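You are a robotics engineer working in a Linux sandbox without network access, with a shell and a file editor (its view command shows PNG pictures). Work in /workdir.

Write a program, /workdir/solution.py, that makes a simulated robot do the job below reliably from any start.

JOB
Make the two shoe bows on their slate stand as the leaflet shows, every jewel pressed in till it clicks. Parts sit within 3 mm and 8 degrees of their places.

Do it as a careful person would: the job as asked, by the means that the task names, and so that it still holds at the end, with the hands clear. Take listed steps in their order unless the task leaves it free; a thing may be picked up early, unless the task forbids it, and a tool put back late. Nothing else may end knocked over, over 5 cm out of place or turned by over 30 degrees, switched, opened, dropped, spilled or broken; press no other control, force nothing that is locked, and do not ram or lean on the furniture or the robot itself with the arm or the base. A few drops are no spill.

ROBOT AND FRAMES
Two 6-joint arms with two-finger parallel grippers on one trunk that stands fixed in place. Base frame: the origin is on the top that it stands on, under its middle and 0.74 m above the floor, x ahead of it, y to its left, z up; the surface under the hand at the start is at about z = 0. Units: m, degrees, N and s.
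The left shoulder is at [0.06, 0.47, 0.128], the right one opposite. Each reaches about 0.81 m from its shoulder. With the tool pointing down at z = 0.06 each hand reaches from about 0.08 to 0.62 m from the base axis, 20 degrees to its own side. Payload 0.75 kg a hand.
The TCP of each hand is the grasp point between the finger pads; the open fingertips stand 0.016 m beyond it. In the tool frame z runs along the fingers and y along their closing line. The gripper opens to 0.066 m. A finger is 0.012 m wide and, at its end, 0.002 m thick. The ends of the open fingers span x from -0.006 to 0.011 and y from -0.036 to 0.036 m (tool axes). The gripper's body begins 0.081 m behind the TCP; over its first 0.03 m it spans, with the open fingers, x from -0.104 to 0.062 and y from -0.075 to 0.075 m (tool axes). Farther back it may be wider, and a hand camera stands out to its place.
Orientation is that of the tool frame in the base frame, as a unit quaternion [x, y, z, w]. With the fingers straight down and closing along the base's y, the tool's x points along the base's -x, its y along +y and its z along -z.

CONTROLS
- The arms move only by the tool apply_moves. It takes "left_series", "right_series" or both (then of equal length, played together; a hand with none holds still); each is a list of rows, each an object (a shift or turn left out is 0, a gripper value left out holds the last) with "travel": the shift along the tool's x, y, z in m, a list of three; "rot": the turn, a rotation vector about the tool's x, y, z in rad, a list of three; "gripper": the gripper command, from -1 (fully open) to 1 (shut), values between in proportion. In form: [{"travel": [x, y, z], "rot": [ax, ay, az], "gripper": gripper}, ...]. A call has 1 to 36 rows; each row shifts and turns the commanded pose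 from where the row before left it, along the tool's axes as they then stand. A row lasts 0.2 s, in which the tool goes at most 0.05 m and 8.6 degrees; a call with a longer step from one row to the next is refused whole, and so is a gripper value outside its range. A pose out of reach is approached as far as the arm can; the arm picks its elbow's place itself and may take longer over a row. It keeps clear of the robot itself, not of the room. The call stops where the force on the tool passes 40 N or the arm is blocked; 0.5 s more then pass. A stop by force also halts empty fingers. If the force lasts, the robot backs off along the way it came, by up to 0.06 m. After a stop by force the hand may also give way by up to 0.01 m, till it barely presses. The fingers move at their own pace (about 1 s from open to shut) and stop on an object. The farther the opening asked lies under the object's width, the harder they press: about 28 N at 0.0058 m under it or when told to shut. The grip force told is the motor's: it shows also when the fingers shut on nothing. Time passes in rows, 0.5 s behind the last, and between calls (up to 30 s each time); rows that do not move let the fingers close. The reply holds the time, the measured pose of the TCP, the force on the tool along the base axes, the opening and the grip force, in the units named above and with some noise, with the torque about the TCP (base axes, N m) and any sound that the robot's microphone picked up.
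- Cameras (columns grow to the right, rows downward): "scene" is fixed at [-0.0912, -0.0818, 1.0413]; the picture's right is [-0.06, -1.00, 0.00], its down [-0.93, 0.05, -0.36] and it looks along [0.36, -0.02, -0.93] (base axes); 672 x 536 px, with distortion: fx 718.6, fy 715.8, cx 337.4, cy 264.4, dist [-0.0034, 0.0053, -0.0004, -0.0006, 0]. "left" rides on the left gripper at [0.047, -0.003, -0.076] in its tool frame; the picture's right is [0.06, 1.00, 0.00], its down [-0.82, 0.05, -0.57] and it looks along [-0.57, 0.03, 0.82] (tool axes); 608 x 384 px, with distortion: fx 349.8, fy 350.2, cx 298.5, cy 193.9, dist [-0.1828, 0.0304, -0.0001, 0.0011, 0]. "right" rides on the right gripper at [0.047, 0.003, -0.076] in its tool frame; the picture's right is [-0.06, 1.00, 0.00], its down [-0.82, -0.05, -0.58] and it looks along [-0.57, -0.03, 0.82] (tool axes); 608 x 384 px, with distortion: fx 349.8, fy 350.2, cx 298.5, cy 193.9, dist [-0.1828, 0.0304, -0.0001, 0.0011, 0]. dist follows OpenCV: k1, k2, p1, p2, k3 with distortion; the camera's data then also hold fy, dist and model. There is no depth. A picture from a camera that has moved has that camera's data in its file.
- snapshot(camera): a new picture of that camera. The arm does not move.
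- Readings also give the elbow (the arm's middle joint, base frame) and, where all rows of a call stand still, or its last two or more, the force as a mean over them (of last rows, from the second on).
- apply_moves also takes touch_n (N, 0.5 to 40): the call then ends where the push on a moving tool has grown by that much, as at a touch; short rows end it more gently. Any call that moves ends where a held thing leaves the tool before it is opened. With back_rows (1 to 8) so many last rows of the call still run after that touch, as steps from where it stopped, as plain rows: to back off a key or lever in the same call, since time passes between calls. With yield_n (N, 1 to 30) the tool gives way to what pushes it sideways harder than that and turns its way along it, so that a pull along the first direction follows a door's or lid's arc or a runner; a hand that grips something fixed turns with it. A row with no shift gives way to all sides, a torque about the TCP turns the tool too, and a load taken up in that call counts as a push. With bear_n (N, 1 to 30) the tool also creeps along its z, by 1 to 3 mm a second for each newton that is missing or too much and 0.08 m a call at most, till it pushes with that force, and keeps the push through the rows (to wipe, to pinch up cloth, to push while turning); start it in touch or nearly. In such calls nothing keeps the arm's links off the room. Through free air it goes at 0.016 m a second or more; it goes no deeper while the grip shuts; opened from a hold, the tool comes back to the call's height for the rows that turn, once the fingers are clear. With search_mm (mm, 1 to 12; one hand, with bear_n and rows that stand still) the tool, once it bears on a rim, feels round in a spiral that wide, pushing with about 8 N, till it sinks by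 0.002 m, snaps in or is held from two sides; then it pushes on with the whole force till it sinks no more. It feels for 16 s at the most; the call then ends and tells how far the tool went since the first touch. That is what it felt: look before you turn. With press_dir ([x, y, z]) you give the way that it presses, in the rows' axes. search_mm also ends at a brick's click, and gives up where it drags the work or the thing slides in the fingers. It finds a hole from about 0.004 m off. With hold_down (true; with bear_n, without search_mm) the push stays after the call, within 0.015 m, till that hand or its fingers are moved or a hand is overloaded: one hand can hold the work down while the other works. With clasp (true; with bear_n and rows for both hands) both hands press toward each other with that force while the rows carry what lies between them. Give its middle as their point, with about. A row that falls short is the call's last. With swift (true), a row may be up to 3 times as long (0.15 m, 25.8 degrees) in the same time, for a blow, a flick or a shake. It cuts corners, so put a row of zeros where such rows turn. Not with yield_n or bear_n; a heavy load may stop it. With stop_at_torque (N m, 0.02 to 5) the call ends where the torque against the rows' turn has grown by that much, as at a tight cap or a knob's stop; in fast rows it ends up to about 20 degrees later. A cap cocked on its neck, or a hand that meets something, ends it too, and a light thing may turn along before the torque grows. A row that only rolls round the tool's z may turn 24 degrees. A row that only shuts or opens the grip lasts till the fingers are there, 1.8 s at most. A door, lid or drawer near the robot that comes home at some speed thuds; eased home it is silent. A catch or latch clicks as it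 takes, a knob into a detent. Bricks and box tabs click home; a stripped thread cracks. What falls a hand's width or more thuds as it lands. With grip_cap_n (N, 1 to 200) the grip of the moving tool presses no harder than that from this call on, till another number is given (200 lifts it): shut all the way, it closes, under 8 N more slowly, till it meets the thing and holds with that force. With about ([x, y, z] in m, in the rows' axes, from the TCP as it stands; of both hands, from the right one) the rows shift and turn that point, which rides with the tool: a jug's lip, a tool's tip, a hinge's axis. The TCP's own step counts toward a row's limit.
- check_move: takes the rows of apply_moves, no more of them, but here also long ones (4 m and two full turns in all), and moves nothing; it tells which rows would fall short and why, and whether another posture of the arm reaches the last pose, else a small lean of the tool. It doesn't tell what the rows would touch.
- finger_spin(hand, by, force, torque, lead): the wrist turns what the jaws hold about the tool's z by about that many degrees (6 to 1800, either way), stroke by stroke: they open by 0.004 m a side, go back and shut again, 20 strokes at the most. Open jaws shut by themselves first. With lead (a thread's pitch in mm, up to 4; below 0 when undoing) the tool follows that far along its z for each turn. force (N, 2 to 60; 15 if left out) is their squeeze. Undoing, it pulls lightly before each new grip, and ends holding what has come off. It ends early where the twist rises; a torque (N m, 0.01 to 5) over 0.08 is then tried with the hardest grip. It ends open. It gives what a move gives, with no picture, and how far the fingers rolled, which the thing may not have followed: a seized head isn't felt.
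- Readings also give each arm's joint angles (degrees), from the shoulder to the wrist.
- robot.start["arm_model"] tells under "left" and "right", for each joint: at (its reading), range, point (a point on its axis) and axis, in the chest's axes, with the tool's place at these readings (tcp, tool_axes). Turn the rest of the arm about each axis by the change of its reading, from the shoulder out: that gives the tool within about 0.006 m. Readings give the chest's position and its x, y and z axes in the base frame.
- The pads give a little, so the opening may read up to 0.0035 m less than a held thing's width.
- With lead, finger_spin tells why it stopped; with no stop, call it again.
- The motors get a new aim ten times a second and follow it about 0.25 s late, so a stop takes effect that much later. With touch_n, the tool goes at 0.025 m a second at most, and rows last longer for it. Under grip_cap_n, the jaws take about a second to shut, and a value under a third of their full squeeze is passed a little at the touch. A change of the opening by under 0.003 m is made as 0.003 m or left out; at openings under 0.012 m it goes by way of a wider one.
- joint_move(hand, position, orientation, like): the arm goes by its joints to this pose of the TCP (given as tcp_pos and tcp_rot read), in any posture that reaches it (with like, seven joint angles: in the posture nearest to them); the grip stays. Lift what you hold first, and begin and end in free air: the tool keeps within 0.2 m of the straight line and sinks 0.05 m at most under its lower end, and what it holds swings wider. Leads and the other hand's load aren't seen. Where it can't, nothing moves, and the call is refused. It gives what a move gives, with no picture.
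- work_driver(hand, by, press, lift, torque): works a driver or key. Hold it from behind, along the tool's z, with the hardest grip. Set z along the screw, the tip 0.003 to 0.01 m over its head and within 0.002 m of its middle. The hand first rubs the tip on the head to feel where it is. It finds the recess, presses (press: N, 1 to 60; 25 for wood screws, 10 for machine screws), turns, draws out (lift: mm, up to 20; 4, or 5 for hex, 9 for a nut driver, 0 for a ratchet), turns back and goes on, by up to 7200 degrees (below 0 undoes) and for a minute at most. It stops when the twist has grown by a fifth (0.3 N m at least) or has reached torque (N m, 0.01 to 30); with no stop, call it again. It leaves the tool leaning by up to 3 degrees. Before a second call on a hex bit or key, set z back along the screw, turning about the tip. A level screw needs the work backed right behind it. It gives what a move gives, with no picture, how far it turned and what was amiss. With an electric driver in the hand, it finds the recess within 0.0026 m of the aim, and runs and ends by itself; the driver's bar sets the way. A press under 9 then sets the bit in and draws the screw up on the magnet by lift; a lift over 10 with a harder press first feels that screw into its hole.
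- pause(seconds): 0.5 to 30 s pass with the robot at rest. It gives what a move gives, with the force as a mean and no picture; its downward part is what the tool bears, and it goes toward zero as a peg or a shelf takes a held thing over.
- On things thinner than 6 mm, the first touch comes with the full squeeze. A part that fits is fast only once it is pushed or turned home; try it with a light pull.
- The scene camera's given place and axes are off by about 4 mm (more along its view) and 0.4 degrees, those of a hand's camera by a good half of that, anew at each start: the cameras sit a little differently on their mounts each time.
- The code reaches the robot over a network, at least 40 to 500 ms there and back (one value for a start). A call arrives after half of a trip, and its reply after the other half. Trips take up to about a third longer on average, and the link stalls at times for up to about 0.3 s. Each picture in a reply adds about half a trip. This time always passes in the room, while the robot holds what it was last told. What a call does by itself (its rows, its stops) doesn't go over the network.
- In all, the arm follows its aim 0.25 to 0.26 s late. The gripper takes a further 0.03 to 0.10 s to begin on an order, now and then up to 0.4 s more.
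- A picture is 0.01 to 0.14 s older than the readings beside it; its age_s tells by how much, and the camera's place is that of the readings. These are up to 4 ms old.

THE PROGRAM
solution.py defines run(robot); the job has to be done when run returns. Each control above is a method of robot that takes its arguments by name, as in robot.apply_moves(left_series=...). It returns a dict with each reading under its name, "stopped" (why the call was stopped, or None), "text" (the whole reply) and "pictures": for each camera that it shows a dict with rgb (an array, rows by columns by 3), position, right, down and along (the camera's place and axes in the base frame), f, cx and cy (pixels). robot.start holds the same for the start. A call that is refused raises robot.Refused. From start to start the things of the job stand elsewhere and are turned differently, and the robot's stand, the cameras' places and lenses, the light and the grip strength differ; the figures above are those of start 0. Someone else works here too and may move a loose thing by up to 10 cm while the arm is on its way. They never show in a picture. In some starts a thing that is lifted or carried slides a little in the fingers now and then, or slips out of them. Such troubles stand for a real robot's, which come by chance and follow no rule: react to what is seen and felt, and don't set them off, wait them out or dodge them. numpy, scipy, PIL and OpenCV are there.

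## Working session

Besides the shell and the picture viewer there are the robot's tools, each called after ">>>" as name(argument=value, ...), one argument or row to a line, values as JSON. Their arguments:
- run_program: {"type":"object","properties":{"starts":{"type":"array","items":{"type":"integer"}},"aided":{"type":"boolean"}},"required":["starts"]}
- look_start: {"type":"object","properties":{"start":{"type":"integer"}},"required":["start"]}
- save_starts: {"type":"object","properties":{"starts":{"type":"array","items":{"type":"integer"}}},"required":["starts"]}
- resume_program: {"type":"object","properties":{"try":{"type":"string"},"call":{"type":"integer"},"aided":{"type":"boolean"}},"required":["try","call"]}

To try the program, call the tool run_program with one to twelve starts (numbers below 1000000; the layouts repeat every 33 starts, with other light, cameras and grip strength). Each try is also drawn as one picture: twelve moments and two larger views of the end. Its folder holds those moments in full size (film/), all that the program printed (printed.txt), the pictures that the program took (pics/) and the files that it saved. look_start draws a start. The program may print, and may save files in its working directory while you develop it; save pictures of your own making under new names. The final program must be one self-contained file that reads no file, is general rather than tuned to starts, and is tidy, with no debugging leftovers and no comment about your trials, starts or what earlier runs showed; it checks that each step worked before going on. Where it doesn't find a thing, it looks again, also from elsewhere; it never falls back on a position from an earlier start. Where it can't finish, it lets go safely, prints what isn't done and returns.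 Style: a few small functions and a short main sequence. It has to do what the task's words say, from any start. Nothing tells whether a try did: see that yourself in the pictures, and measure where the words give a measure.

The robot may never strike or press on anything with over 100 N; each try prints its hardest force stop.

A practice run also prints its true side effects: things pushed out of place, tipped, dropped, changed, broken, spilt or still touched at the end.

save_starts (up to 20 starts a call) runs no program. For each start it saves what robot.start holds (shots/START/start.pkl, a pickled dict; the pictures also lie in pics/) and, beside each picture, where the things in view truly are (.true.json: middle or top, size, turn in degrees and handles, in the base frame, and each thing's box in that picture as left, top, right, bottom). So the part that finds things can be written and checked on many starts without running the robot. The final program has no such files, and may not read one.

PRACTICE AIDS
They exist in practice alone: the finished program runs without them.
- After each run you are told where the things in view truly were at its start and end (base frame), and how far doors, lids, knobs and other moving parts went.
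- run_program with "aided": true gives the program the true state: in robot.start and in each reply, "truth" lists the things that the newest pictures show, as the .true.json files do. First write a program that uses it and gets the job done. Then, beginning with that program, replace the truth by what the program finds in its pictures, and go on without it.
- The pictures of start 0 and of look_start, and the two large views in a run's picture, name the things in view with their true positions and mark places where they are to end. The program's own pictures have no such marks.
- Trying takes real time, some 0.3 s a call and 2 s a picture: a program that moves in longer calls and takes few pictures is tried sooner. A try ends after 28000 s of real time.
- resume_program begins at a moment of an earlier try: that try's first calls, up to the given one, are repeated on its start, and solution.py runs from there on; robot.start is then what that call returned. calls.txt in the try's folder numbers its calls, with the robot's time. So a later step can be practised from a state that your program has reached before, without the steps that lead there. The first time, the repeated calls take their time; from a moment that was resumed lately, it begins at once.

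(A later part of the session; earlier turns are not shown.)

```bash
cd /workdir; cat src/head.txt src/a_geometry.py src/b_view.py src/c_stage.py src/d_arm.py
```

```text
"""Builds two shoe bows on their slate: tails, bows, knot jewels, inner jewels, outer jewels.

Each arm first learns from pictures of the slate where its fingertips truly are. Every part
is then found, gripped, lined up by the hand's camera, put in, and checked before the next.
"""
import math
from collections import namedtuple
from contextlib import suppress
from copy import copy
from itertools import chain, product
from operator import itemgetter

import cv2
import numpy as np
from scipy.ndimage import gaussian_filter1d, maximum_filter, median_filter
from scipy.spatial.transform import Rotation

cv2.setNumThreads(1)
MM, DEG = 0.001, np.pi / 180
X, Y, Z = np.eye(3)
first = itemgetter(0)


class Trouble(Exception):
    """A step did not work out as planned."""


# ---------------------------------------------------------------- rigid poses

def shift(x=0.0, y=0.0, z=0.0):
    pose = np.eye(4)
    pose[:3, 3] = x, y, z
    return pose


def turn(axis, degrees):
    pose = np.eye(4)
    pose[:3, :3] = cv2.Rodrigues(np.asarray(axis, float) * degrees * DEG)[0]
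    return pose


def inverse(pose):
    back = np.eye(4)
    back[:3, :3] = pose[:3, :3].T
    back[:3, 3] = -pose[:3, 3] @ pose[:3, :3]
    return back


def carry(pose, points):
    return points @ pose[:3, :3].T + pose[:3, 3]


def nudge(pose, step):
    """Shift a pose by step[:3] and turn it about its own origin by step[3:]."""
    moved = pose.copy()
    moved[:3, :3] = cv2.Rodrigues(np.array(step[3:], float))[0] @ pose[:3, :3]
    moved[:3, 3] += step[:3]
    return moved


def difference(pose, base):
    """The step that nudges base onto pose."""
    spin = Rotation.from_matrix(pose[:3, :3] @ base[:3, :3].T).as_rotvec()
    return np.r_[pose[:3, 3] - base[:3, 3], spin]


def raised(pose, height):
    return shift(z=height) @ pose


def length(vector):
    return np.linalg.norm(vector, axis=-1)


def unit(vector):
    return vector / (length(vector)[..., None] + 1e-12)


def heading(vector):
    return math.degrees(math.atan2(vector[1], vector[0]))


def tilt(pose):
    """Degrees between a pose's z axis and straight up."""
    return math.degrees(math.acos(np.clip(pose[2, 2], -1, 1)))


def level(pose, z=None):
    """A pose without its tilt, at its own height or the one given."""
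    return shift(*pose[:2, 3], pose[2, 3] if z is None else z) @ turn(Z, heading(pose[:, 0]))


def trust(millimetres, degrees, frame=np.eye(4)):
    """Information matrix of a pose that is known to within these spreads along a frame's axes."""
    spread = np.r_[np.broadcast_to(millimetres, 3) * MM, np.broadcast_to(degrees, 3) * DEG]
    axes = np.kron(np.eye(2), frame[:3, :3])
    return axes @ np.diag(spread ** -2.0) @ axes.T


def along(corners, spacing):
    """Points spread round a polygon, and the side's direction at each."""
    points, directions = [], []
    for a, b in zip(corners, np.roll(corners, -1, axis=0)):
        count = max(1, round(length(b - a) / spacing))
        points += [a + (b - a) * (k + 0.5) / count for k in range(count)]
        directions += [unit(b - a)] * count
    return np.array(points), np.array(directions)


def flat(points, z=0.0, x=0.0, y=0.0):
    """Points of a plan drawn in millimetres, as points in space."""
    points = np.asarray(points, float)
    return (np.c_[points, np.zeros(len(points))] + (x, y, z)) * MM


def oblong(half_x, half_y):
    return np.array([(-1, -1), (1, -1), (1, 1), (-1, 1)]) * (half_x, half_y)


def circle(radius, count=20):
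    angles = np.arange(count) * 2 * np.pi / count
    return radius * np.c_[np.cos(angles), np.sin(angles)]


def hand(x, y, z, yaw=0.0, pitch=0.0):
    """A pose of the fingertips: pointing down, swung forward by pitch, turned by yaw."""
    return shift(x, y, z) @ turn(Z, yaw) @ turn(Y, 180 - pitch)


# ------------------------------------------------------- pictures and fitting

class View:
    """A hand camera's picture without its lens distortion, and where it was taken."""

    SIZE = (760, 460)

    def __init__(self, picture, width):
        self.focal, self.centre = picture["f"], np.array(self.SIZE) / 2
        lens = np.array([[picture["f"], 0, picture["cx"]],
                         [0, picture["fy"], picture["cy"]], [0, 0, 1]])
        pinhole = np.array([[self.focal, 0, self.centre[0]],
                            [0, self.focal, self.centre[1]], [0, 0, 1]])
        maps = cv2.initUndistortRectifyMap(lens, np.array(picture["dist"], float), None,
                                           pinhole, self.SIZE, cv2.CV_32FC1)
        rgb = np.ascontiguousarray(picture["rgb"][..., :3], np.uint8)
        self.rgb = cv2.remap(rgb, *maps, cv2.INTER_CUBIC, borderMode=cv2.BORDER_REPLICATE)
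        inside = cv2.remap(np.ones(rgb.shape[:2], np.uint8), *maps, cv2.INTER_NEAREST)
        self.inside = self.free = cv2.erode(inside, np.ones((3, 3)))
        self.grey, self.tint = np.percentile(rgb[::4, ::4].mean(2), 92), np.ones(3)
        self.width = width
        self.read = shift(*picture["position"])
        axes = np.stack([picture[name] for name in ("right", "down", "along")], 1)
        self.read[:3, :3] = Rotation.from_matrix(axes).as_matrix()
        self.pose = self.read

    def project(self, points):
        seen = (points - self.pose[:3, 3]) @ self.pose[:3, :3]
        return seen[..., :2] / np.maximum(seen[..., 2:], 1e-3) * self.focal + self.centre

    def cast(self, pixel, z):
        """The point at height z that a pixel shows."""
        ray = self.pose[:3, :3] @ np.r_[(pixel - self.centre) / self.focal, 1]
        return self.pose[:3, 3] + ray * (z - self.pose[2, 3]) / min(ray[2], -1e-3)

    def sample(self, pixels):
        """Colours, with the paper as white, and whether the fingers leave them in view."""
        grid = np.clip(pixels, -9, 9999).astype(np.float32).reshape(len(pixels), -1, 2)
        rgb = cv2.remap(self.rgb, grid, None, cv2.INTER_LINEAR) / np.float32(self.grey * self.tint)
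        free = cv2.remap(self.free, grid, None, cv2.INTER_NEAREST) > 0
        return rgb.reshape(*pixels.shape[:-1], 3), free.reshape(pixels.shape[:-1])

    def hide(self, points, margin):
        """Leave these points and a margin round them out of all that is sought in this view."""
        pixels = np.int32(self.project(points))
        pixels = pixels[((pixels >= 0) & (pixels < self.SIZE)).all(1)]
        if len(pixels):
            gap = np.ones_like(self.free)
            gap[pixels[:, 1], pixels[:, 0]] = 0
            radius = margin * self.focal / length(points.mean(0) - self.pose[:3, 3])
            self.free = self.free & (cv2.distanceTransform(gap, cv2.DIST_L2, 3) > radius)

    def edges(self, tone, points, tangents, outward, reach):
        """Seek the steepest fall of tone across each point of an outline."""
        pixels = self.project(points)
        ahead = unit(self.project(points + tangents * 1e-4) - pixels)
        across = ahead[:, ::-1] * (-1, 1)
        across *= np.sign(((self.project(points + outward * 1e-4) - pixels) * across).sum(1))[:, None]
        offsets = np.arange(-reach - 3, reach + 3.1, 0.5)
        lines = pixels[:, None] + offsets[:, None] * across[:, None]
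        rgb, free = self.sample(lines[:, None] + np.arange(-2, 3)[:, None, None] * ahead[:, None, None])
        fall = -2 * gaussian_filter1d(tone(rgb.mean(1)), 2, axis=1, order=1)
        free = cv2.erode(free.all(1).astype(np.uint8), np.ones((1, 7))) > 0
        fall[~free] = 0
        fall[:, :5] = fall[:, -5:] = 0
        best = (fall * (1 - 0.4 * (offsets / (reach + 1)) ** 2)).argmax(1).clip(1, len(offsets) - 2)
        before, peak, after = (fall[np.arange(len(best)), best + k] for k in (-1, 0, 1))
        found = (peak > 0.02) & (before > 0) & (after > 0)
        fine = np.clip(0.25 * (before - after) / np.minimum(before - 2 * peak + after, -1e-9), -0.5, 0.5)
        offset = offsets[best] + fine
        return free[:, len(offsets) // 2], found, pixels + offset[:, None] * across, across

    def slopes(self, points, across, pivot):
        """How far the points move across their edges for a step about the pivot."""
        seen = (points - self.pose[:3, 3]) @ self.pose[:3, :3]
        slope = np.c_[across, -(across * seen[:, :2]).sum(1) / seen[:, 2]]
        slope = slope * (self.focal / seen[:, 2:]) @ self.pose[:3, :3].T
        return np.c_[slope, np.cross(points - pivot, slope)]


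class Fit:
    """Lay a thing's outline on the edges in the views, starting from a guessed pose.

    outline(eye, view) lists (tone, points, tangents, outward) in the thing's frame.
    """

    def __init__(self, outline, views, guess, prior, reaches, pivot=None):
        hinge = shift(*(guess[:3, 3] if pivot is None else pivot))
        step, self.pose = np.zeros(6), guess
        for reach in reaches:
            hits = [hit for view in views for hit in self.gather(outline, view, reach)]
            spread = max(reach / 4, 0.7)
            for _ in range(4):
                self.information, pull, self.matched = np.zeros((6, 6)), prior @ step, 0
                for view, _, points, pixels, across, bleeds in hits:
                    points = carry(self.pose, points)
                    miss = ((view.project(points) - pixels) * across).sum(1)
                    slopes = view.slopes(points, across, hinge[:3, 3] + step[:3])
                    if bleeds and len(miss):
                        miss -= np.clip(np.median(miss), -1.5, 1.5)
                    weights = (spread * (1 + (miss / spread) ** 2 / 2)) ** -2
                    if bleeds:
                        slopes -= weights @ slopes / (weights.sum() + 2)
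                    self.information += slopes.T @ (slopes * weights[:, None])
                    pull += slopes.T @ (weights * miss)
                    self.matched += (abs(miss) < 1.3).sum()
                step -= np.linalg.solve(self.information + prior, pull)
                self.pose = nudge(hinge, step) @ inverse(hinge) @ guess
        self.sought = sum(hit[1] for hit in hits)
        self.share = self.matched / max(1, self.sought)

    def gather(self, outline, view, reach):
        eye = carry(inverse(self.pose), view.pose[:3, 3])
        axes = self.pose[:3, :3].T
        for tone, points, tangents, outward in outline(eye, view):
            if len(points):
                shown, found, pixels, across = view.edges(
                    tone, carry(self.pose, points), tangents @ axes, outward @ axes, reach)
                yield view, shown.sum(), points[found], pixels[found], across[found], hasattr(tone, "bleeds")


def silhouette(rim, depth, eye):
    """The outline of a plate: its top rim, or its foot where a side faces the eye."""
    points, tangents = rim
    outward = np.cross(tangents, Z)
    facing = ((eye - points) * outward).sum(1) > 0
    return points - np.outer(facing, Z) * depth, tangents, outward


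def darkness(rgb):
    return -rgb.mean(-1) ** 2.2


def blackness(rgb):
    """Darkness against the light close by, so that an edge in shadow outweighs the shadow's own."""
    dark = darkness(rgb)
    return 0.35 * np.cumsum(np.gradient(dark, axis=1) / (maximum_filter(-dark, (1, 13)) + 0.01), axis=1)


def lightness(rgb):
    return 2 * rgb.mean(-1)


def paleness(rgb):
    return 3 * (rgb[..., 2] - rgb[..., 0]) / (rgb.sum(-1) + 0.1)


# ------------------------------------------------------------------ the stage
# All places are in the slate's frame: the origin lies on the table under the
# slate's middle, x points away from the robot and y to its left.

BOARD_TOP, SLATE_EDGE, SLATE_TOP, PEG_TOP, POST_TOP = 10.0, 21.1, 22.0, 31.0, 46.0
SLATE = flat(oblong(57.5, 165), SLATE_TOP)
BOARD = flat(oblong(140, 380), BOARD_TOP, x=62)
PAPER = flat(oblong(134.2, 374.2), BOARD_TOP, x=62)
POST_X, POST_Y = 17.5, 83.0
POSTS = [flat(oblong(6.5, 4.5), POST_TOP, POST_X, y) for y in (POST_Y, -POST_Y)]
LEAFLET_FOOT, LEAFLET_HALF, LEAFLET_SLOPE = 230.5 * MM, 235 * MM, 1.38
PEGS = [flat(circle(9, 14), PEG_TOP, 20, y) for y in (-133, -33, 33, 133)]
BARE_PAPER = flat([(x, y) for x, y in product(range(-60, 190, 12), range(-360, 361, 12))
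                   if x > 75 or abs(y) > 185], BOARD_TOP)
SLATE_RIM, PAPER_RIM = along(flat(SLATE[:, :2] / MM, SLATE_EDGE), 5 * MM), along(PAPER, 12 * MM)


def slate_outline(eye, view):
    return [(blackness, *silhouette(SLATE_RIM, (SLATE_EDGE - BOARD_TOP) * MM, eye))]


def stage_outline(eye, view):
    return slate_outline(eye, view) + [(paleness, *silhouette(PAPER_RIM, 0, eye))]


def best_stamp(image, plan, cell, margins, yaws):
    """Score, row, column and yaw at which an outline best covers what is bright in an image."""
    half = int(length(plan).max() * MM / cell) + margins[-1] + 1
    best = (-1, 0, 0, 0)
    for yaw in yaws:
        stamp = np.zeros((2 * half + 1,) * 2, np.uint8)
        corners = carry(turn(Z, yaw), flat(plan))[:, 1::-1] / cell + half
        cv2.fillPoly(stamp, [np.int32(corners * 16)], 1, shift=4)
        near, far = (cv2.dilate(stamp, np.ones((2 * margin + 1,) * 2)) for margin in margins)
        kernel = np.float32(stamp / stamp.sum() - (far - near) / (far - near).sum())
        score = cv2.filter2D(np.float32(image), -1, kernel, borderType=cv2.BORDER_CONSTANT)
        best = max(best, (score.max(), *np.unravel_index(score.argmax(), score.shape), yaw))
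    return best


def seek_slate(view):
    """Find the dark oblong in a picture whose camera is only roughly known."""
    steps = np.arange(-150, 151) * 4 * MM
    x, y = np.meshgrid(steps + view.pose[0, 3], steps + view.pose[1, 3], indexing="ij")
    rgb, free = view.sample(view.project(np.dstack([x, y, np.full_like(x, SLATE_TOP * MM)])))
    dark = np.clip((0.62 - rgb.mean(-1)) / 0.12, -1, 1) - 2 * (np.ptp(rgb, axis=-1) > 0.22)
    score, row, column, yaw = best_stamp(np.maximum(dark, -1) * free, SLATE[:, :2] / MM, 4 * MM, (0, 4),
                                         range(-40, 41, 2))
    return score / 2, shift(x[row, column], y[row, column]) @ turn(Z, yaw)


# ------------------------------------------------------------------- the arms

class Linkage:
    """Closed-form kinematics of an arm: swing, shoulder, elbow and three wrist joints."""

    STOPS = np.array([(-173, -90, 7, -173, 0, -173), (173, 79, 164, 173, 124, 173)])
    LOW, HIGH = np.array([(-168, -85, 18, -165, 14, -168), (168, 76, 160, 165, 121, 168)])

    def __init__(self, model, chest):
        joints = np.array(model["point"])
        self.shoulder = joints[1] + chest
        self.upper, self.fore = length(joints[3] - joints[1]), length(joints[5] - joints[3])
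        self.palm = length(model["tcp"] - joints[5])

    def pose(self, angles):
        swing, shoulder, elbow, twist, wrist, roll = angles
        return (shift(*self.shoulder) @ turn(Z, swing) @ turn(Y, shoulder) @ shift(z=self.upper)
                @ turn(Y, elbow) @ shift(z=self.fore) @ turn(Z, twist) @ turn(Y, wrist)
                @ turn(Z, roll) @ shift(z=self.palm))

    def angles(self, pose, bend=0.0):
        """The joint angles for a pose, or the nearest with the elbow bent this much at least."""
        wrist = pose[:3, 3] - self.palm * pose[:3, 2] - self.shoulder
        a, b = self.upper, self.fore
        elbow = math.acos(min(1, max(-1, (wrist @ wrist - a * a - b * b) / (2 * a * b))))
        elbow = max(elbow, bend * DEG)
        shoulder = (math.atan2(math.hypot(*wrist[:2]), wrist[2])
                    - math.atan2(b * math.sin(elbow), a + b * math.cos(elbow)))
        swing = heading(wrist)
        rest = (turn(Z, swing) @ turn(Y, (shoulder + elbow) / DEG))[:3, :3].T @ pose[:3, :3]
        return np.array([swing, shoulder / DEG, elbow / DEG, heading(rest[:, 2]), tilt(rest),
                         heading(rest[2] * (-1, 1, 1))])

    def nearest(self, pose):
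        """The pose itself, or what is left of it within the joints' stops."""
        return self.pose(np.clip(self.angles(pose, self.STOPS[0, 2]), *self.STOPS))


FINGER_EDGES = [((5, 0, 0), (-5, 0, 0), -Y, 0.2, 0.8, 6),
                ((5, 1.64, 0), (11, 14.75, -30), X, 0.05, 0.9, 14),
                ((-5, 0, 0), (-19, 3.87, -40), -Y, 0.1, 1.0, 14)]
FINGER_SHADE = np.array([(5, 0, 0), (5, 1.6, 0), (12.5, 18, -38), (20, 24, -48.6),
                         (20, 150, -48.6), (-33, 150, -80), (-33, 7.7, -80), (-5, 0, 0)]) * MM


def both_fingers(points, width):
    return [(points + Y * width / 2) * (1, side, 1) for side in (1, -1)]


def finger_outline(eye, view):
    for a, b, outward, first, last, count in FINGER_EDGES:
        side = np.subtract(b, a)
        points = (a + np.linspace(first, last, count)[:, None] * side) * MM
        for spots, mirror in zip(both_fingers(points, view.width), ((1, 1, 1), (1, -1, 1))):
            yield (darkness, spots, np.tile(unit(side) * mirror, (count, 1)),
                   np.tile(outward * mirror, (count, 1)))


class Body:
    """Where an arm's fingertips truly are, learnt from its own pictures of the stage.

    The errors are the six joints' offsets, the place of the arm's foot and that of the tips.
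    """

    TIPS, LENS = shift(3.0 * MM, 0, 16 * MM), np.array([47.0, -2.85, -75.5]) * MM
    SPREAD = np.r_[[3.0] * 6, 0.05, 0.05, 0.008, 0.5 * DEG, 0.5 * DEG, 6 * DEG,
                   [1.5 * MM] * 3, [0.3 * DEG] * 3]

    def __init__(self, start, side):
        self.side, self.sign = side, 1 if side == "left" else -1
        self.link = Linkage(start["arm_model"][side], start["chest position"])
        self.foot, self.errors, self.doubt, self.sightings = np.eye(4), np.zeros(18), np.eye(18), []
        self.tint, self.paper, self.taught = np.ones(3), [], False
        self.shunned = []  # poses of the fingertips that the arm failed to reach
        view, read = View(start["pictures"][side], start[side + "_width"]), read_pose(start, side)
        self.lens = inverse(read) @ view.read
        self.lens[:3, 3] = self.LENS * (1, self.sign, 1)
        self.bias = read @ self.lens @ inverse(view.read)
        self.mount = inverse(self.TIPS) @ self.lens
        self.fit_mount([view])

    def read_at(self, view):
        """The tool's pose as the robot read it when it took a view."""
        return self.bias @ view.read @ inverse(self.lens)

    def fit_mount(self, views):
        """Place the camera on the hand by the fingers' edges in its pictures."""
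        nominal = inverse(self.TIPS) @ self.lens
        poses = [(view.pose, view.free) for view in views]
        for view in views:
            view.pose, view.free = nominal, view.inside
        fit = Fit(finger_outline, views, inverse(self.mount @ inverse(nominal)),
                  trust(5, 0.25) * len(views), (24, 16, 8, 4, 3), nominal[:3, 3])
        for view, (pose, free) in zip(views, poses):
            view.pose, view.free = pose, free
        if fit.share > 0.5:
            self.mount = inverse(fit.pose) @ nominal

    def tips(self, read, errors=None):
        errors = self.errors if errors is None else errors
        return (nudge(self.foot, errors[6:12]) @ self.link.pose(self.link.angles(read) + errors[:6])
                @ nudge(self.TIPS, errors[12:]))

    def angles_for(self, tips):
        """The joint readings with which the fingertips stand at a pose."""
        pose = (inverse(nudge(self.foot, self.errors[6:12])) @ tips
                @ inverse(nudge(self.TIPS, self.errors[12:])))
        return self.link.angles(pose, 8 + max(0, self.errors[2])) - self.errors[:6]

    def strain(self, tips):
        """How awkward a pose is for the arm; infinite where it is out of reach."""
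        angles = self.angles_for(tips)
        if np.any((angles < Linkage.LOW) | (angles > Linkage.HIGH)):
            return math.inf
        _, _, elbow, twist, wrist, roll = abs(angles)
        excess = np.array([(45 - elbow) / 10, (elbow - 130) / 12, twist / 60, (30 - wrist) / 10,
                           (wrist - 105) / 10, (roll - 100) / 50]).clip(0)
        return excess @ excess + sum(15 for pose in self.shunned if length((pose - tips)[:3, 3]) < 0.07
                                     and length((pose - tips)[:3, :3]).max() < 0.4)

    def place(self, view):
        """Give a view its camera's pose and hide the fingers in it."""
        view.pose, shade = self.mount, np.zeros_like(view.inside)
        for corners in both_fingers(FINGER_SHADE, view.width):
            cv2.fillPoly(shade, [np.int32(view.project(corners))], 1)
        view.free = view.inside & (1 - cv2.dilate(shade, np.ones((7, 7))))
        view.tips = self.tips(self.read_at(view))
        view.pose, view.tint = view.tips @ self.mount, self.tint
        return view

    def slopes(self, read):
        """How the fingertips move for one spread of each error."""
        here = self.tips(read)
        return np.array([difference(self.tips(read, self.errors + step * 0.01), here) * 100
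                         for step in np.diag(self.SPREAD)]).T

    def learn(self, view, guess=np.eye(4)):
        """Match the stage in a view and bring the errors up to date with it."""
        read = self.read_at(self.place(view))
        slopes = self.slopes(read)
        doubt = slopes @ self.doubt @ slopes.T + np.linalg.inv(trust(1, 0.2))
        widest = np.sqrt(np.trace(doubt[:3, :3])) * view.focal / view.pose[2, 3]
        reaches = [reach for reach in (26, 16) if reach < 5 * widest] + [9, 5, 3]
        starts = (0, -15, 15) if len(self.sightings) < 3 else (0,)
        fit = max((Fit(stage_outline, [view], shift(y=start * MM) @ guess, np.linalg.inv(doubt), reaches,
                       view.tips[:3, 3]) for start in starts), key=lambda fit: fit.matched)
        if fit.matched < 30 or fit.share < 0.45:
            return False
        noise = 4 * np.linalg.inv(fit.information + trust(100, 30)) + np.linalg.inv(trust(0.15, 0.03))
        self.sightings.append((read, slopes, inverse(fit.pose) @ view.pose, np.linalg.inv(noise)))
        self.adjust()
        rgb, free = self.place(view).sample(view.project(BARE_PAPER))
        self.paper += list(rgb[free] * view.tint / rgb[free].mean(1, keepdims=True))
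        self.tint = np.median(self.paper, 0) if self.paper else self.tint
        return True

    def adjust(self):
        if len(self.sightings) < 10:
            self.sightings = [(read, self.slopes(read), *rest) for read, _, *rest in self.sightings]
        for _ in range(3):
            normal, pull = np.eye(18), self.errors / self.SPREAD
            for read, slopes, camera, information in self.sightings:
                miss = difference(self.tips(read), camera @ inverse(self.mount))
                weighed = slopes.T @ information / math.sqrt(1 + miss @ information @ miss / 25)
                normal += weighed @ slopes
                pull += weighed @ miss
            self.doubt = np.linalg.inv(normal)
            self.errors = self.errors - self.doubt @ pull * self.SPREAD


def read_pose(reading, side):
    pose = shift(*reading[side + "_tcp_pos"])
    pose[:3, :3] = Rotation.from_quat(reading[side + "_tcp_rot"]).as_matrix()
    return pose
```

```bash
cd /workdir; cat src/e_motion.py src/f_kinds.py src/g_jewels.py
```

```text
class Arm(Body):
    """Moves one arm in the slate's frame and takes its pictures."""

    OPEN = 66 * MM
    STIFFNESS = np.array([260, 340, 245, 52, 95, 52]) * DEG  # of the joints, N m a degree
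    PLAY = np.array([0.25, 1.0, 0.9, 0.4, 0.6, 0.45])  # degrees that a joint loses when it turns back

    def __init__(self, robot, side):
        super().__init__(robot.start, side)
        self.robot, self.lead = robot, np.zeros(6)
        self.snaps, self.pops = 0, []  # how many jewels were heard going home, and where coming loose
        self.load, self.held = None, np.eye(4)  # the part in the fingers, and its pose between them
        self.note(robot.start)
        self.aim = self.read

    def note(self, reading):
        self.read = read_pose(reading, self.side)
        self.width, self.force = reading[self.side + "_width"], np.array(reading[self.side + "_ft_force"])
        heard = str(reading.get("heard"))
        self.snaps += "snap" in heard or "click" in heard
        if "pop" in heard:
            self.pops.append(self.here[:3, 3])
        if "left the tool" in str(reading.get("stopped")):
            self.load = None

    @property
    def here(self):
        return self.tips(self.read)

    def send(self, aims, width=None, give=0.04):
        """Lead the command through poses given as the robot reads them."""
        for start in range(0, len(aims), 36):
            rows = []
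            for aim in aims[start:start + 36]:
                step = difference(inverse(self.aim) @ aim, np.eye(4))
                rows.append({"travel": step[:3].round(4).tolist(), "rot": step[3:].round(3).tolist()})
                if width is not None:
                    rows[-1]["gripper"] = float(np.clip(1 - 2 * width / self.OPEN, -1, 1))
                self.aim = self.aim @ nudge(np.eye(4), rows[-1]["travel"] + rows[-1]["rot"])
            try:
                reading = self.robot.apply_moves(**{self.side + "_series": rows})
            except self.robot.Refused as refusal:
                self.rejoin()
                raise Trouble(f"a move was refused: {refusal}") from refusal
            self.note(reading)
            if reading["stopped"]:
                self.aim = self.read
                raise Trouble(f"the {self.side} arm {reading['stopped']}")
            lag = difference(self.aim, self.read)
            if "out of reach" in reading["text"] or length(lag[:3]) > give or length(lag[3:]) > 8 * DEG:
                self.shunned.append(self.tips(self.aim))
                self.rejoin()
                raise Trouble(f"the {self.side} arm fell short")

    def rejoin(self):
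        """Bring the command back to where the hand is, by a small move of the joints."""
        pose = self.link.nearest(raised(self.read, 0.01))
        with suppress(self.robot.Refused):
            self.note(self.robot.joint_move(
                hand=self.side, position=pose[:3, 3].tolist(),
                orientation=Rotation.from_matrix(pose[:3, :3]).as_quat().tolist()))
        self.aim = self.read

    def grip(self, width):
        self.send([self.aim], width)

    def sink(self, depth):
        """Lower the command straight down, or raise it for a depth below zero."""
        count = math.ceil(abs(depth) / (4 * MM) + 1e-6)
        self.send([raised(self.aim, -depth * (k + 1) / count) for k in range(count)])

    def descend(self, depth):
        """Lower the fingertips by this much, unless they meet something first."""
        goal = self.here[2, 3] - depth
        for _ in range(3):
            self.sink(self.here[2, 3] - goal)
            if self.here[2, 3] < goal + 0.8 * MM or self.force[2] > 9:
                break

    def touch(self, depth):
        """Sink till the hand or its load rests on what is thought to lie this far below."""
        free = self.force[2]
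        self.sink(max(depth, MM))
        for _ in range(9):
            height = self.here[2, 3]
            self.sink(1.5 * MM)
            if self.here[2, 3] > height - 0.5 * MM and self.force[2] > free + 3.5:
                return
        raise Trouble("nothing is felt where something should be")

    def press(self, most, depth):
        """Press straight down till something snaps, the force is reached or the depth is made."""
        start, snaps, floor = self.link.angles(self.aim), self.snaps, self.here[2, 3] - depth
        spot = lambda angles: (self.link.pose(angles) @ self.TIPS)[:3, 3]
        levers = np.array([spot(start + turns) - spot(start - turns) for turns in np.eye(6)]) / (2 * DEG)
        before, push = self.force, np.zeros(3)
        for _ in range(14):
            push += 3 * Z + (before - self.force) * (0.6, 0.6, 0)
            self.send(self.through([start - levers @ push / self.STIFFNESS]), give=0.1)
            if self.snaps > snaps or self.force[2] > most or self.here[2, 3] < floor:
                break
        self.send(self.through([start]))

    def rise(self, height):
        """Postures that take the hand straight up, taking up the joints' play first."""
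        start = self.link.angles(self.aim)
        turns = self.link.angles(self.link.nearest(raised(self.read, height))) - self.link.angles(self.read)
        play = np.clip(4 * turns, -self.PLAY, self.PLAY) * (turns * self.slack(start) > 0)
        return [start + play + turns * part for part in (0.1, 0.4, 1, 1)]

    def lift(self, height):
        self.send(self.through(self.rise(height)))

    def line(self, start, goal, stride):
        """Poses on a straight way, turning the way round that the wrist allows."""
        goal = self.link.nearest(goal)
        step, ends = difference(goal, start), (self.link.angles(start), self.link.angles(goal))
        wide = abs(ends[1] - ends[0])[3:].max() > 40
        count = max(1, math.ceil(length(step[:3]) / stride), math.ceil(length(step[3:]) / (8 * DEG)))
        for count in range(count, count + 60):
            poses = []
            for part in np.arange(1, count + 1) / count:
                pose = nudge(start, step * part)
                if wide:
                    pose[:3, :3] = self.link.pose(ends[0] + (ends[1] - ends[0]) * part)[:3, :3]
                poses.append(self.link.nearest(pose))
            steps = np.array([difference(b, a) for a, b in zip([start] + poses, poses)])
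            if length(steps[:, 3:]).max() < 8.3 * DEG and length(steps[:, :3]).max() < 0.048:
                return poses
        raise Trouble("the arm has no smooth way there")

    def through(self, postures):
        aims = [self.aim]
        for angles in postures:
            aims += self.line(aims[-1], self.link.pose(angles), 0.04)
        return aims[1:]

    def move(self, *goals, width=None):
        """Take the fingertips through these poses."""
        self.send(self.through(map(self.angles_for, goals)), width)

    def slack(self, angles):
        """Turns of the joints that lift the hand clear of a posture, each beyond its friction."""
        wrists = [self.link.pose(angles + turns) @ shift(z=-self.link.palm)
                  for turns in ((1.3, -2, -3, 0, 0, 0), 0)]
        turns = self.link.angles(shift(*difference(*wrists)[:3]) @ self.link.pose(angles)) - angles
        turns = (turns + 180) % 360 - 180
        return np.where(turns > -0.7, np.maximum(turns, 1.3), np.minimum(turns, -1.3))

    def swoop(self, goal, before, width=None, gain=1.0):
        """Come down on a pose with every joint turning one known way, so that friction repeats."""
        angles = self.angles_for(goal)
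        slack = self.slack(angles)
        descent = [angles + self.lead + slack * part for part in (1, 1, 0.75, 0.5, 0.25, 0.08, 0, 0)]
        self.send(self.through([*before, *descent]), width)
        lag = self.link.angles(self.aim) - self.link.angles(self.read)
        self.lead = np.clip(self.lead + gain * (lag - self.lead), -6, 6)

    def settle(self, goal, within):
        """Repeat the swoop till the fingertips stand this near to a pose."""
        for tries in range(6):
            miss = difference(goal, self.here)
            if length(miss[:2]) < within * (1 + tries / 4) and abs(miss[2]) < 2 * MM and length(miss[3:]) < DEG:
                break
            self.swoop(goal, self.rise(np.clip(miss[2] + 24 * MM, 6 * MM, 30 * MM)), gain=1 if length(miss[:3]) > 3 * MM else 0.6)

    def picture(self):
        picture = self.robot.snapshot(camera=self.side)["pictures"][self.side]
        view = View(picture, self.width)
        self.read = self.read_at(view)
        return self.place(view)

    def vantage(self, target, distance, yaw, pitch):
        """The pose from which a target shows just beyond the fingertips, so far from them."""
        pose = hand(*target, yaw, pitch)
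        return pose @ shift(*unit(self.mount[:3, 3]) * distance)


# ------------------------------------------------------------------ the parts
# A part's frame has its origin in the middle of its foot (or hole) and z up.

def colour(hue, span, strength):
    """A tone that goes from 0 to 1 where a picture has this hue."""
    def tone(rgb):
        h, s, v = cv2.cvtColor(np.float32(rgb).reshape(1, -1, 3), cv2.COLOR_RGB2HSV)[0].T
        near = np.clip((span - abs((h - hue + 180) % 360 - 180)) / 8 + 0.5, 0, 1)
        return (near * np.clip((s * v / (v + 0.04) - strength) / 0.3 + 0.5, 0, 1)).reshape(rgb.shape[:-1])
    tone.bleeds = True  # the colour ends a little short of a thing's true edge, or beyond it
    return tone


def filled(outline, heights):
    """Points that fill an outline at these heights."""
    grid = np.array(list(product(np.arange(-70, 70.1, 1.4), repeat=2)))
    contour = np.float32(outline)
    grid = grid[[cv2.pointPolygonTest(contour, tuple(point), False) > 0 for point in grid]]
    edge = along(flat(outline), 1.4 * MM)[0][:, :2] / MM
    return np.vstack([flat(np.vstack([grid, edge]), height) for height in heights])


class Grip:
    """A way to take a part: where the pads meet it, how wide it is there, and at which turns."""

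    def __init__(self, spot, yaw, width, turns, roll=0, makeshift=False):
        self.frame = shift(*np.multiply(spot, MM)) @ turn(Z, yaw) @ turn(X, roll)
        self.width, self.turns, self.makeshift = width * MM, turns, makeshift


class Plate:
    """A tail or a bow."""

    def __init__(self, name, count, tone, plan, rings, grips):
        self.name, self.count, self.tone, self.plan = name, count, tone, plan
        self.rings, self.grips, self.turns = rings, grips, grips[0].turns
        self.rim = along(flat(plan, BEVEL), 2.5 * MM)
        self.circles = [along(flat(circle(radius)[::way], RING_TOP, x), 3 * MM)
                        for x, inner in rings for radius, way in ((inner, 1), (inner + 2, -1))]
        self.cloud = np.vstack([filled(plan, (0, PLATE_TOP))]
                               + [flat(circle(inner + 1, 60), RING_TOP, x) for x, inner in rings])
        self.middle = self.cloud.mean(0)

    def outline(self, eye, view):
        """The plate's rim, where it doesn't show right beside a ring, and the rings' edges."""
        rim = silhouette(self.rim, (BEVEL - 0.3) * MM, eye)
        points = rim[0] + (eye - rim[0]) * (RING_TOP * MM - rim[0][:, 2:]) / (eye[2] - rim[0][:, 2:])
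        for x, radius in self.rings:
            clear = length(points[:, :2] / MM - (x, 0)) > radius + 3.5
            points, rim = points[clear], [each[clear] for each in rim]
        edges = [rim] + [silhouette(ring, 0, eye) for ring in self.circles]
        return [(self.tone, *map(np.vstack, zip(*edges)))]


class Jewel:
    """A mirror-bright body under a coloured crown, as a stack of rings."""

    def __init__(self, name, count, tone, girdle, shoulder, table, grips):
        self.name, self.count, self.tone, self.turns = name, count, tone, grips[0].turns
        self.grips = grips + [Grip((0, 0, 8), 0, 16, [0], roll, makeshift=True) for roll in (90, -90)]
        self.round = len(girdle) > 4
        self.cloud = np.vstack([filled(girdle, (0, 5, 10)), filled(shoulder, [13.3]), filled(table, [16])])
        self.middle = np.array([0, 0, 7 * MM])
        fillet = 1.0 if self.round else 0.3
        rings = np.array([flat(girdle * 0, 0), flat(girdle - fillet * unit(girdle)), flat(girdle, fillet),
                          flat(girdle, 10), flat(shoulder, 13.3), flat(table, 16), flat(table * 0, 16)])
        ahead = np.roll(rings, -1, axis=1)
        areas = np.cross(ahead[:-1] - rings[1:], ahead[1:] - rings[:-1]) / 2
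        edges = [(rings[k, i], ahead[k, i], areas[k - 1, i], areas[k, i], k in (1, 3))
                 for k in range(1, 6) for i in range(len(girdle))]
        edges += [(rings[k, i], rings[k + 1, i], areas[k, i - 1], areas[k, i], not self.round)
                  for k in range(2, 5) for i in range(len(girdle))]
        if not self.round:
            socket = flat(oblong(4.4, 6.4))
            edges += [(socket[i - 1], socket[i], -Z, -Z, True) for i in range(4)]
        self.points, self.tangents, *self.sides, self.sharp = map(np.array, zip(*[
            (a + (b - a) * (k + 0.5) / count, (b - a) / count, *rest) for a, b, *rest in edges
            for count in [math.ceil(length(b - a) / (2.5 * MM))] for k in range(count)]))
        parts = [0.5] if self.round else np.arange(0.1, 1, 0.2)
        belts = 0.55 * rings[3:6] + 0.45 * rings[4:]
        self.spots = np.vstack([belts + (np.roll(belts, -1, axis=1) - belts) * part
                                for part in parts]).reshape(-1, 3)
        self.areas = np.tile(areas[3:].reshape(-1, 3), (len(parts), 1)) / len(parts)
        self.girth, self.area = length(ahead[3] - rings[3]).sum(), areas[3:, :, 2].sum()


def mirrored(half, axis):
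    return np.vstack([half, np.multiply(half, axis)[::-1]])


BEVEL, PLATE_TOP, RING_TOP, INNER_RING, OUTER_RING = 8.0, 9.0, 11.7, 26.0, 50.0
BOW_FOOT, JEWEL_FOOT, RIM_TOP = 31.0, 40.0, 43.0
GOLD_TONE = colour(53, 13, 0.46)
TAIL_PLAN = mirrored([(0.1, -16.2), (17.9, -60.2), (26.3, -47.4), (40, -51.8), (12, 13.2)], (-1, 1))
BOW_PLAN = mirrored(mirrored([(65, 0.1), (66.5, 12), (64.55, 22.8), (58.15, 28.3), (45, 28.25),
                              (27.85, 22.55), (11, 13)], (-1, 1)), (1, -1))
BOW_RINGS = [(side * x, radius) for side in (1, -1) for x, radius in ((INNER_RING, 7.3), (OUTER_RING, 9.8))]
TAIL_GRIPS = [Grip((side * 19.7, -32.7, 4.5), side * 22.7 + way, 22.5, [0])
              for side in (1, -1) for way in (90, -90)]
BOW_GRIPS = [Grip((x, 0, 4.5), 0, width, [0, 180], makeshift=x != 0)
             for x, width in ((0, 26), (51, 56.5), (-51, 56.5))]
TAIL = Plate("tail", 2, GOLD_TONE, TAIL_PLAN, [], TAIL_GRIPS)
RED = Plate("red bow", 1, colour(2, 18, 0.42), BOW_PLAN, BOW_RINGS, BOW_GRIPS)
BLUE = Plate("blue bow", 1, colour(220, 25, 0.44), BOW_PLAN, BOW_RINGS, BOW_GRIPS)
KNOT = Jewel("knot jewel", 2, colour(320, 28, 0.28), oblong(11, 14), oblong(8.8, 11.8), oblong(5.8, 8.8),
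             [Grip((0, 0, 5.5), yaw, width, [0, 180]) for yaw, width in ((0, 28), (90, 22))])
GREEN, YELLOW = (Jewel(name, 4, tone, circle(radius), circle(0.82 * radius), circle(0.52 * radius),
                       [Grip((0, 0, 5.5), 0, 2 * radius, range(0, 360, 15))])
                 for name, tone, radius in (("green jewel", colour(140, 40, 0.35), 7),
                                            ("yellow jewel", GOLD_TONE, 9.5)))
KINDS = TAIL, RED, BLUE, KNOT, GREEN, YELLOW


class Part:
    def __init__(self, kind, pose):
        self.kind, self.pose, self.place = kind, pose, None
        self.post = np.zeros(3)  # of a bow on its post: how far off its hole's middle the post stands

    @property
    def middle(self):
        return carry(self.pose, self.kind.middle)

    @property
    def cloud(self):
        return carry(self.pose, self.kind.cloud)

    def gap(self, spot):
        return length(self.cloud[:, :2] - spot[:2]).min()

    def lies_at(self, pose):
        return any(length(carry(pose @ turn(Z, spin), self.kind.cloud) - self.cloud).mean() < 6 * MM
                   for spin in self.kind.turns) and length((self.pose - pose)[:3, 3]) < 3.5 * MM


def without(view, parts, margin=2 * MM):
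    """A copy of a view in which these parts are hidden."""
    view = copy(view)
    for part in parts:
        view.hide(part.cloud, margin)
    return view


class Place:
    """Where a part belongs: on a post, or so far along the bow that sits at another place."""

    def __init__(self, kind, side, height, carrier=None, ring=0):
        self.kind, self.carrier, self.height = kind, carrier, height * MM
        self.spot = np.array([POST_X, side * POST_Y - ring, height]) * MM
        self.entry = ((RIM_TOP if ring else POST_TOP) - height) * MM  # where it first meets either
        self.offset = np.array([ring, 0, height - BOW_FOOT]) * MM
        self.clicked = False


def leaflet_steps():
    """The places, step by step as the leaflet shows them, each from right to left."""
    bows = {side: Place(kind, side, BOW_FOOT) for side, kind in ((-1, BLUE), (1, RED))}
    jewels = [[Place(kind, side, JEWEL_FOOT, bows[side], ring) for side in bows for ring in rings]
              for kind, rings in ((KNOT, [0]), (GREEN, [INNER_RING, -INNER_RING]),
                                  (YELLOW, [OUTER_RING, -OUTER_RING]))]
    return [[Place(TAIL, side, SLATE_TOP) for side in bows], list(bows.values()), *jewels]
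# ------------------------------------------------------ how a jewel is lying

class Glimpse:
    """A cut-out of a view round a spot, as maps of its edges' directions and of a crown's colour."""

    HALF, PER_METRE = 90, 3000

    def __init__(self, view, spot, kind, blur):
        self.view, self.middle = view, view.project(spot)
        self.zoom = self.PER_METRE * carry(inverse(view.pose), spot)[2] / view.focal
        steps = np.arange(-self.HALF, self.HALF + 1) / self.zoom
        rgb, free = view.sample(np.dstack(np.meshgrid(steps, steps)) + self.middle)
        soft = cv2.GaussianBlur(np.log(rgb + 0.12), (0, 0), max(0.9, 0.8 * self.zoom))
        down, right = np.gradient(soft * max(1, self.zoom), axis=(0, 1))
        xx, xy, yy = (np.mean(a * b, -1) for a, b in ((right, right), (right, down), (down, down)))
        energy = xx + yy + 0.018 ** 2
        tone = kind.tone(rgb)
        glare = rgb.min(-1) * view.grey > 235
        crown = tone - (1 - tone) * np.clip((rgb.max(-1) - 0.12) / 0.25, 0, 1) * ~glare
        maps = np.dstack([(yy - xx) / energy, -2 * xy / energy, crown]) * free[..., None]
        self.maps = cv2.GaussianBlur(np.float32(maps), (0, 0), blur * self.PER_METRE)
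        self.shown = free[60:-60, 60:-60].mean()

    def project(self, points):
        return (self.view.project(points) - self.middle) * self.zoom + self.HALF

    def score(self, kind, pose, shifts, above=-1.0):
        """How well a jewel (above a height) at a pose, and at each shift, explains the cut-out."""
        eye = unit(carry(inverse(pose), self.view.pose[:3, 3]) - kind.middle)
        one, other = (side @ eye > 0 for side in kind.sides)
        shown = ((one != other) | (kind.sharp & one)) & (kind.points[:, 2] > above)
        facing = kind.areas @ eye > 0
        pixels = self.project(carry(pose, np.vstack([kind.points[shown], kind.spots[facing]])))
        ends = self.project(carry(pose, kind.points[shown] + kind.tangents[shown]))
        run = (ends - pixels[:len(ends)]) @ (1, 1j) / (kind.girth * self.PER_METRE)
        doubled = run * run / (abs(run) + 1e-9)
        weights = np.zeros((len(pixels), 3), np.float32)
        weights[:len(run), 0], weights[:len(run), 1] = doubled.real, doubled.imag
        weights[len(run):, 2] = kind.areas[facing] @ eye / kind.area
        moves = self.project(carry(pose, kind.middle) + np.vstack([[0, 0, 0], shifts]))
        grid = np.float32(moves[1:] - moves[0])[:, None] + np.float32(pixels)
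        found = cv2.remap(self.maps, grid, None, cv2.INTER_LINEAR)
        return found.reshape(len(shifts), -1) @ weights.ravel() - 0.12 * abs(run).sum()


def lattice(reach, step, heights=(0,)):
    steps = np.arange(-round(reach / step), round(reach / step) + 1) * step
    return np.array(list(product(steps, steps, heights)))


def lowest(kind, pose):
    return (kind.cloud @ pose[2, :3]).min() + pose[2, 3]


def best_shift(kind, glimpses, pose, shifts, floor):
    scores = sum((glimpse.score(kind, pose, shifts) / len(glimpses) for glimpse in glimpses), np.zeros(len(shifts)))
    scores -= 0.1 * np.maximum(0, (floor - lowest(kind, pose) - shifts[:, 2]) / MM - 1)
    return scores.max(), shift(*shifts[scores.argmax()]) @ pose


def polish(kind, glimpses, pose, axes, rise, floor):
    """Climb to the best pose nearby, turning about these axes by less and less."""
    for angle in (8, 8, 4, 4, 2):
        step = angle / 12 * MM
        shifts = lattice(2 * step, step, (0, step, -step) if rise else (0,))
        for axis in axes or [Z]:
            pivot = shift(*carry(pose, kind.middle))
            turned = [pivot @ turn(axis, way) @ inverse(pivot) @ pose
                      for way in ((0, angle, -angle) if axes else (0,))]
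            score, pose = max((best_shift(kind, glimpses, pose, shifts, floor) for pose in turned), key=first)
    return score, pose


def attitudes(kind, tipped):
    """Ways that a jewel may be turned."""
    for lean in range(0, 181 if tipped else 1, 15):
        for swing in np.linspace(0, 360, max(1, round(24 * math.sin(lean * DEG))), endpoint=False):
            for spin in [0] if kind.round else range(0, 180, 15):
                yield turn(Z, swing) @ turn(Y, lean) @ turn(Z, spin)


def seek_jewel(kind, views, spot, floors, reach, tipped):
    """The score and pose of a jewel that rests on one of the floors near a spot."""
    coarse, fine = ([Glimpse(view, spot, kind, blur * MM) for view in views] for blur in (0.7, 0.3))
    shifts = lattice(reach, 1.5 * MM, floors)
    found = []
    for attitude in attitudes(kind, tipped):
        middle = carry(attitude, kind.middle)
        pose = shift(*spot[:2] - middle[:2], -lowest(kind, attitude)) @ attitude
        found.append(best_shift(kind, coarse, pose, shifts, min(floors)))
    axes = [X, Y] * tipped + [Z] * (tipped or not kind.round)
    found = sorted(found, key=first)[-12 if tipped else -2:]
    return max((polish(kind, fine, pose, axes, tipped, min(floors)) for _, pose in found), key=first)
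```

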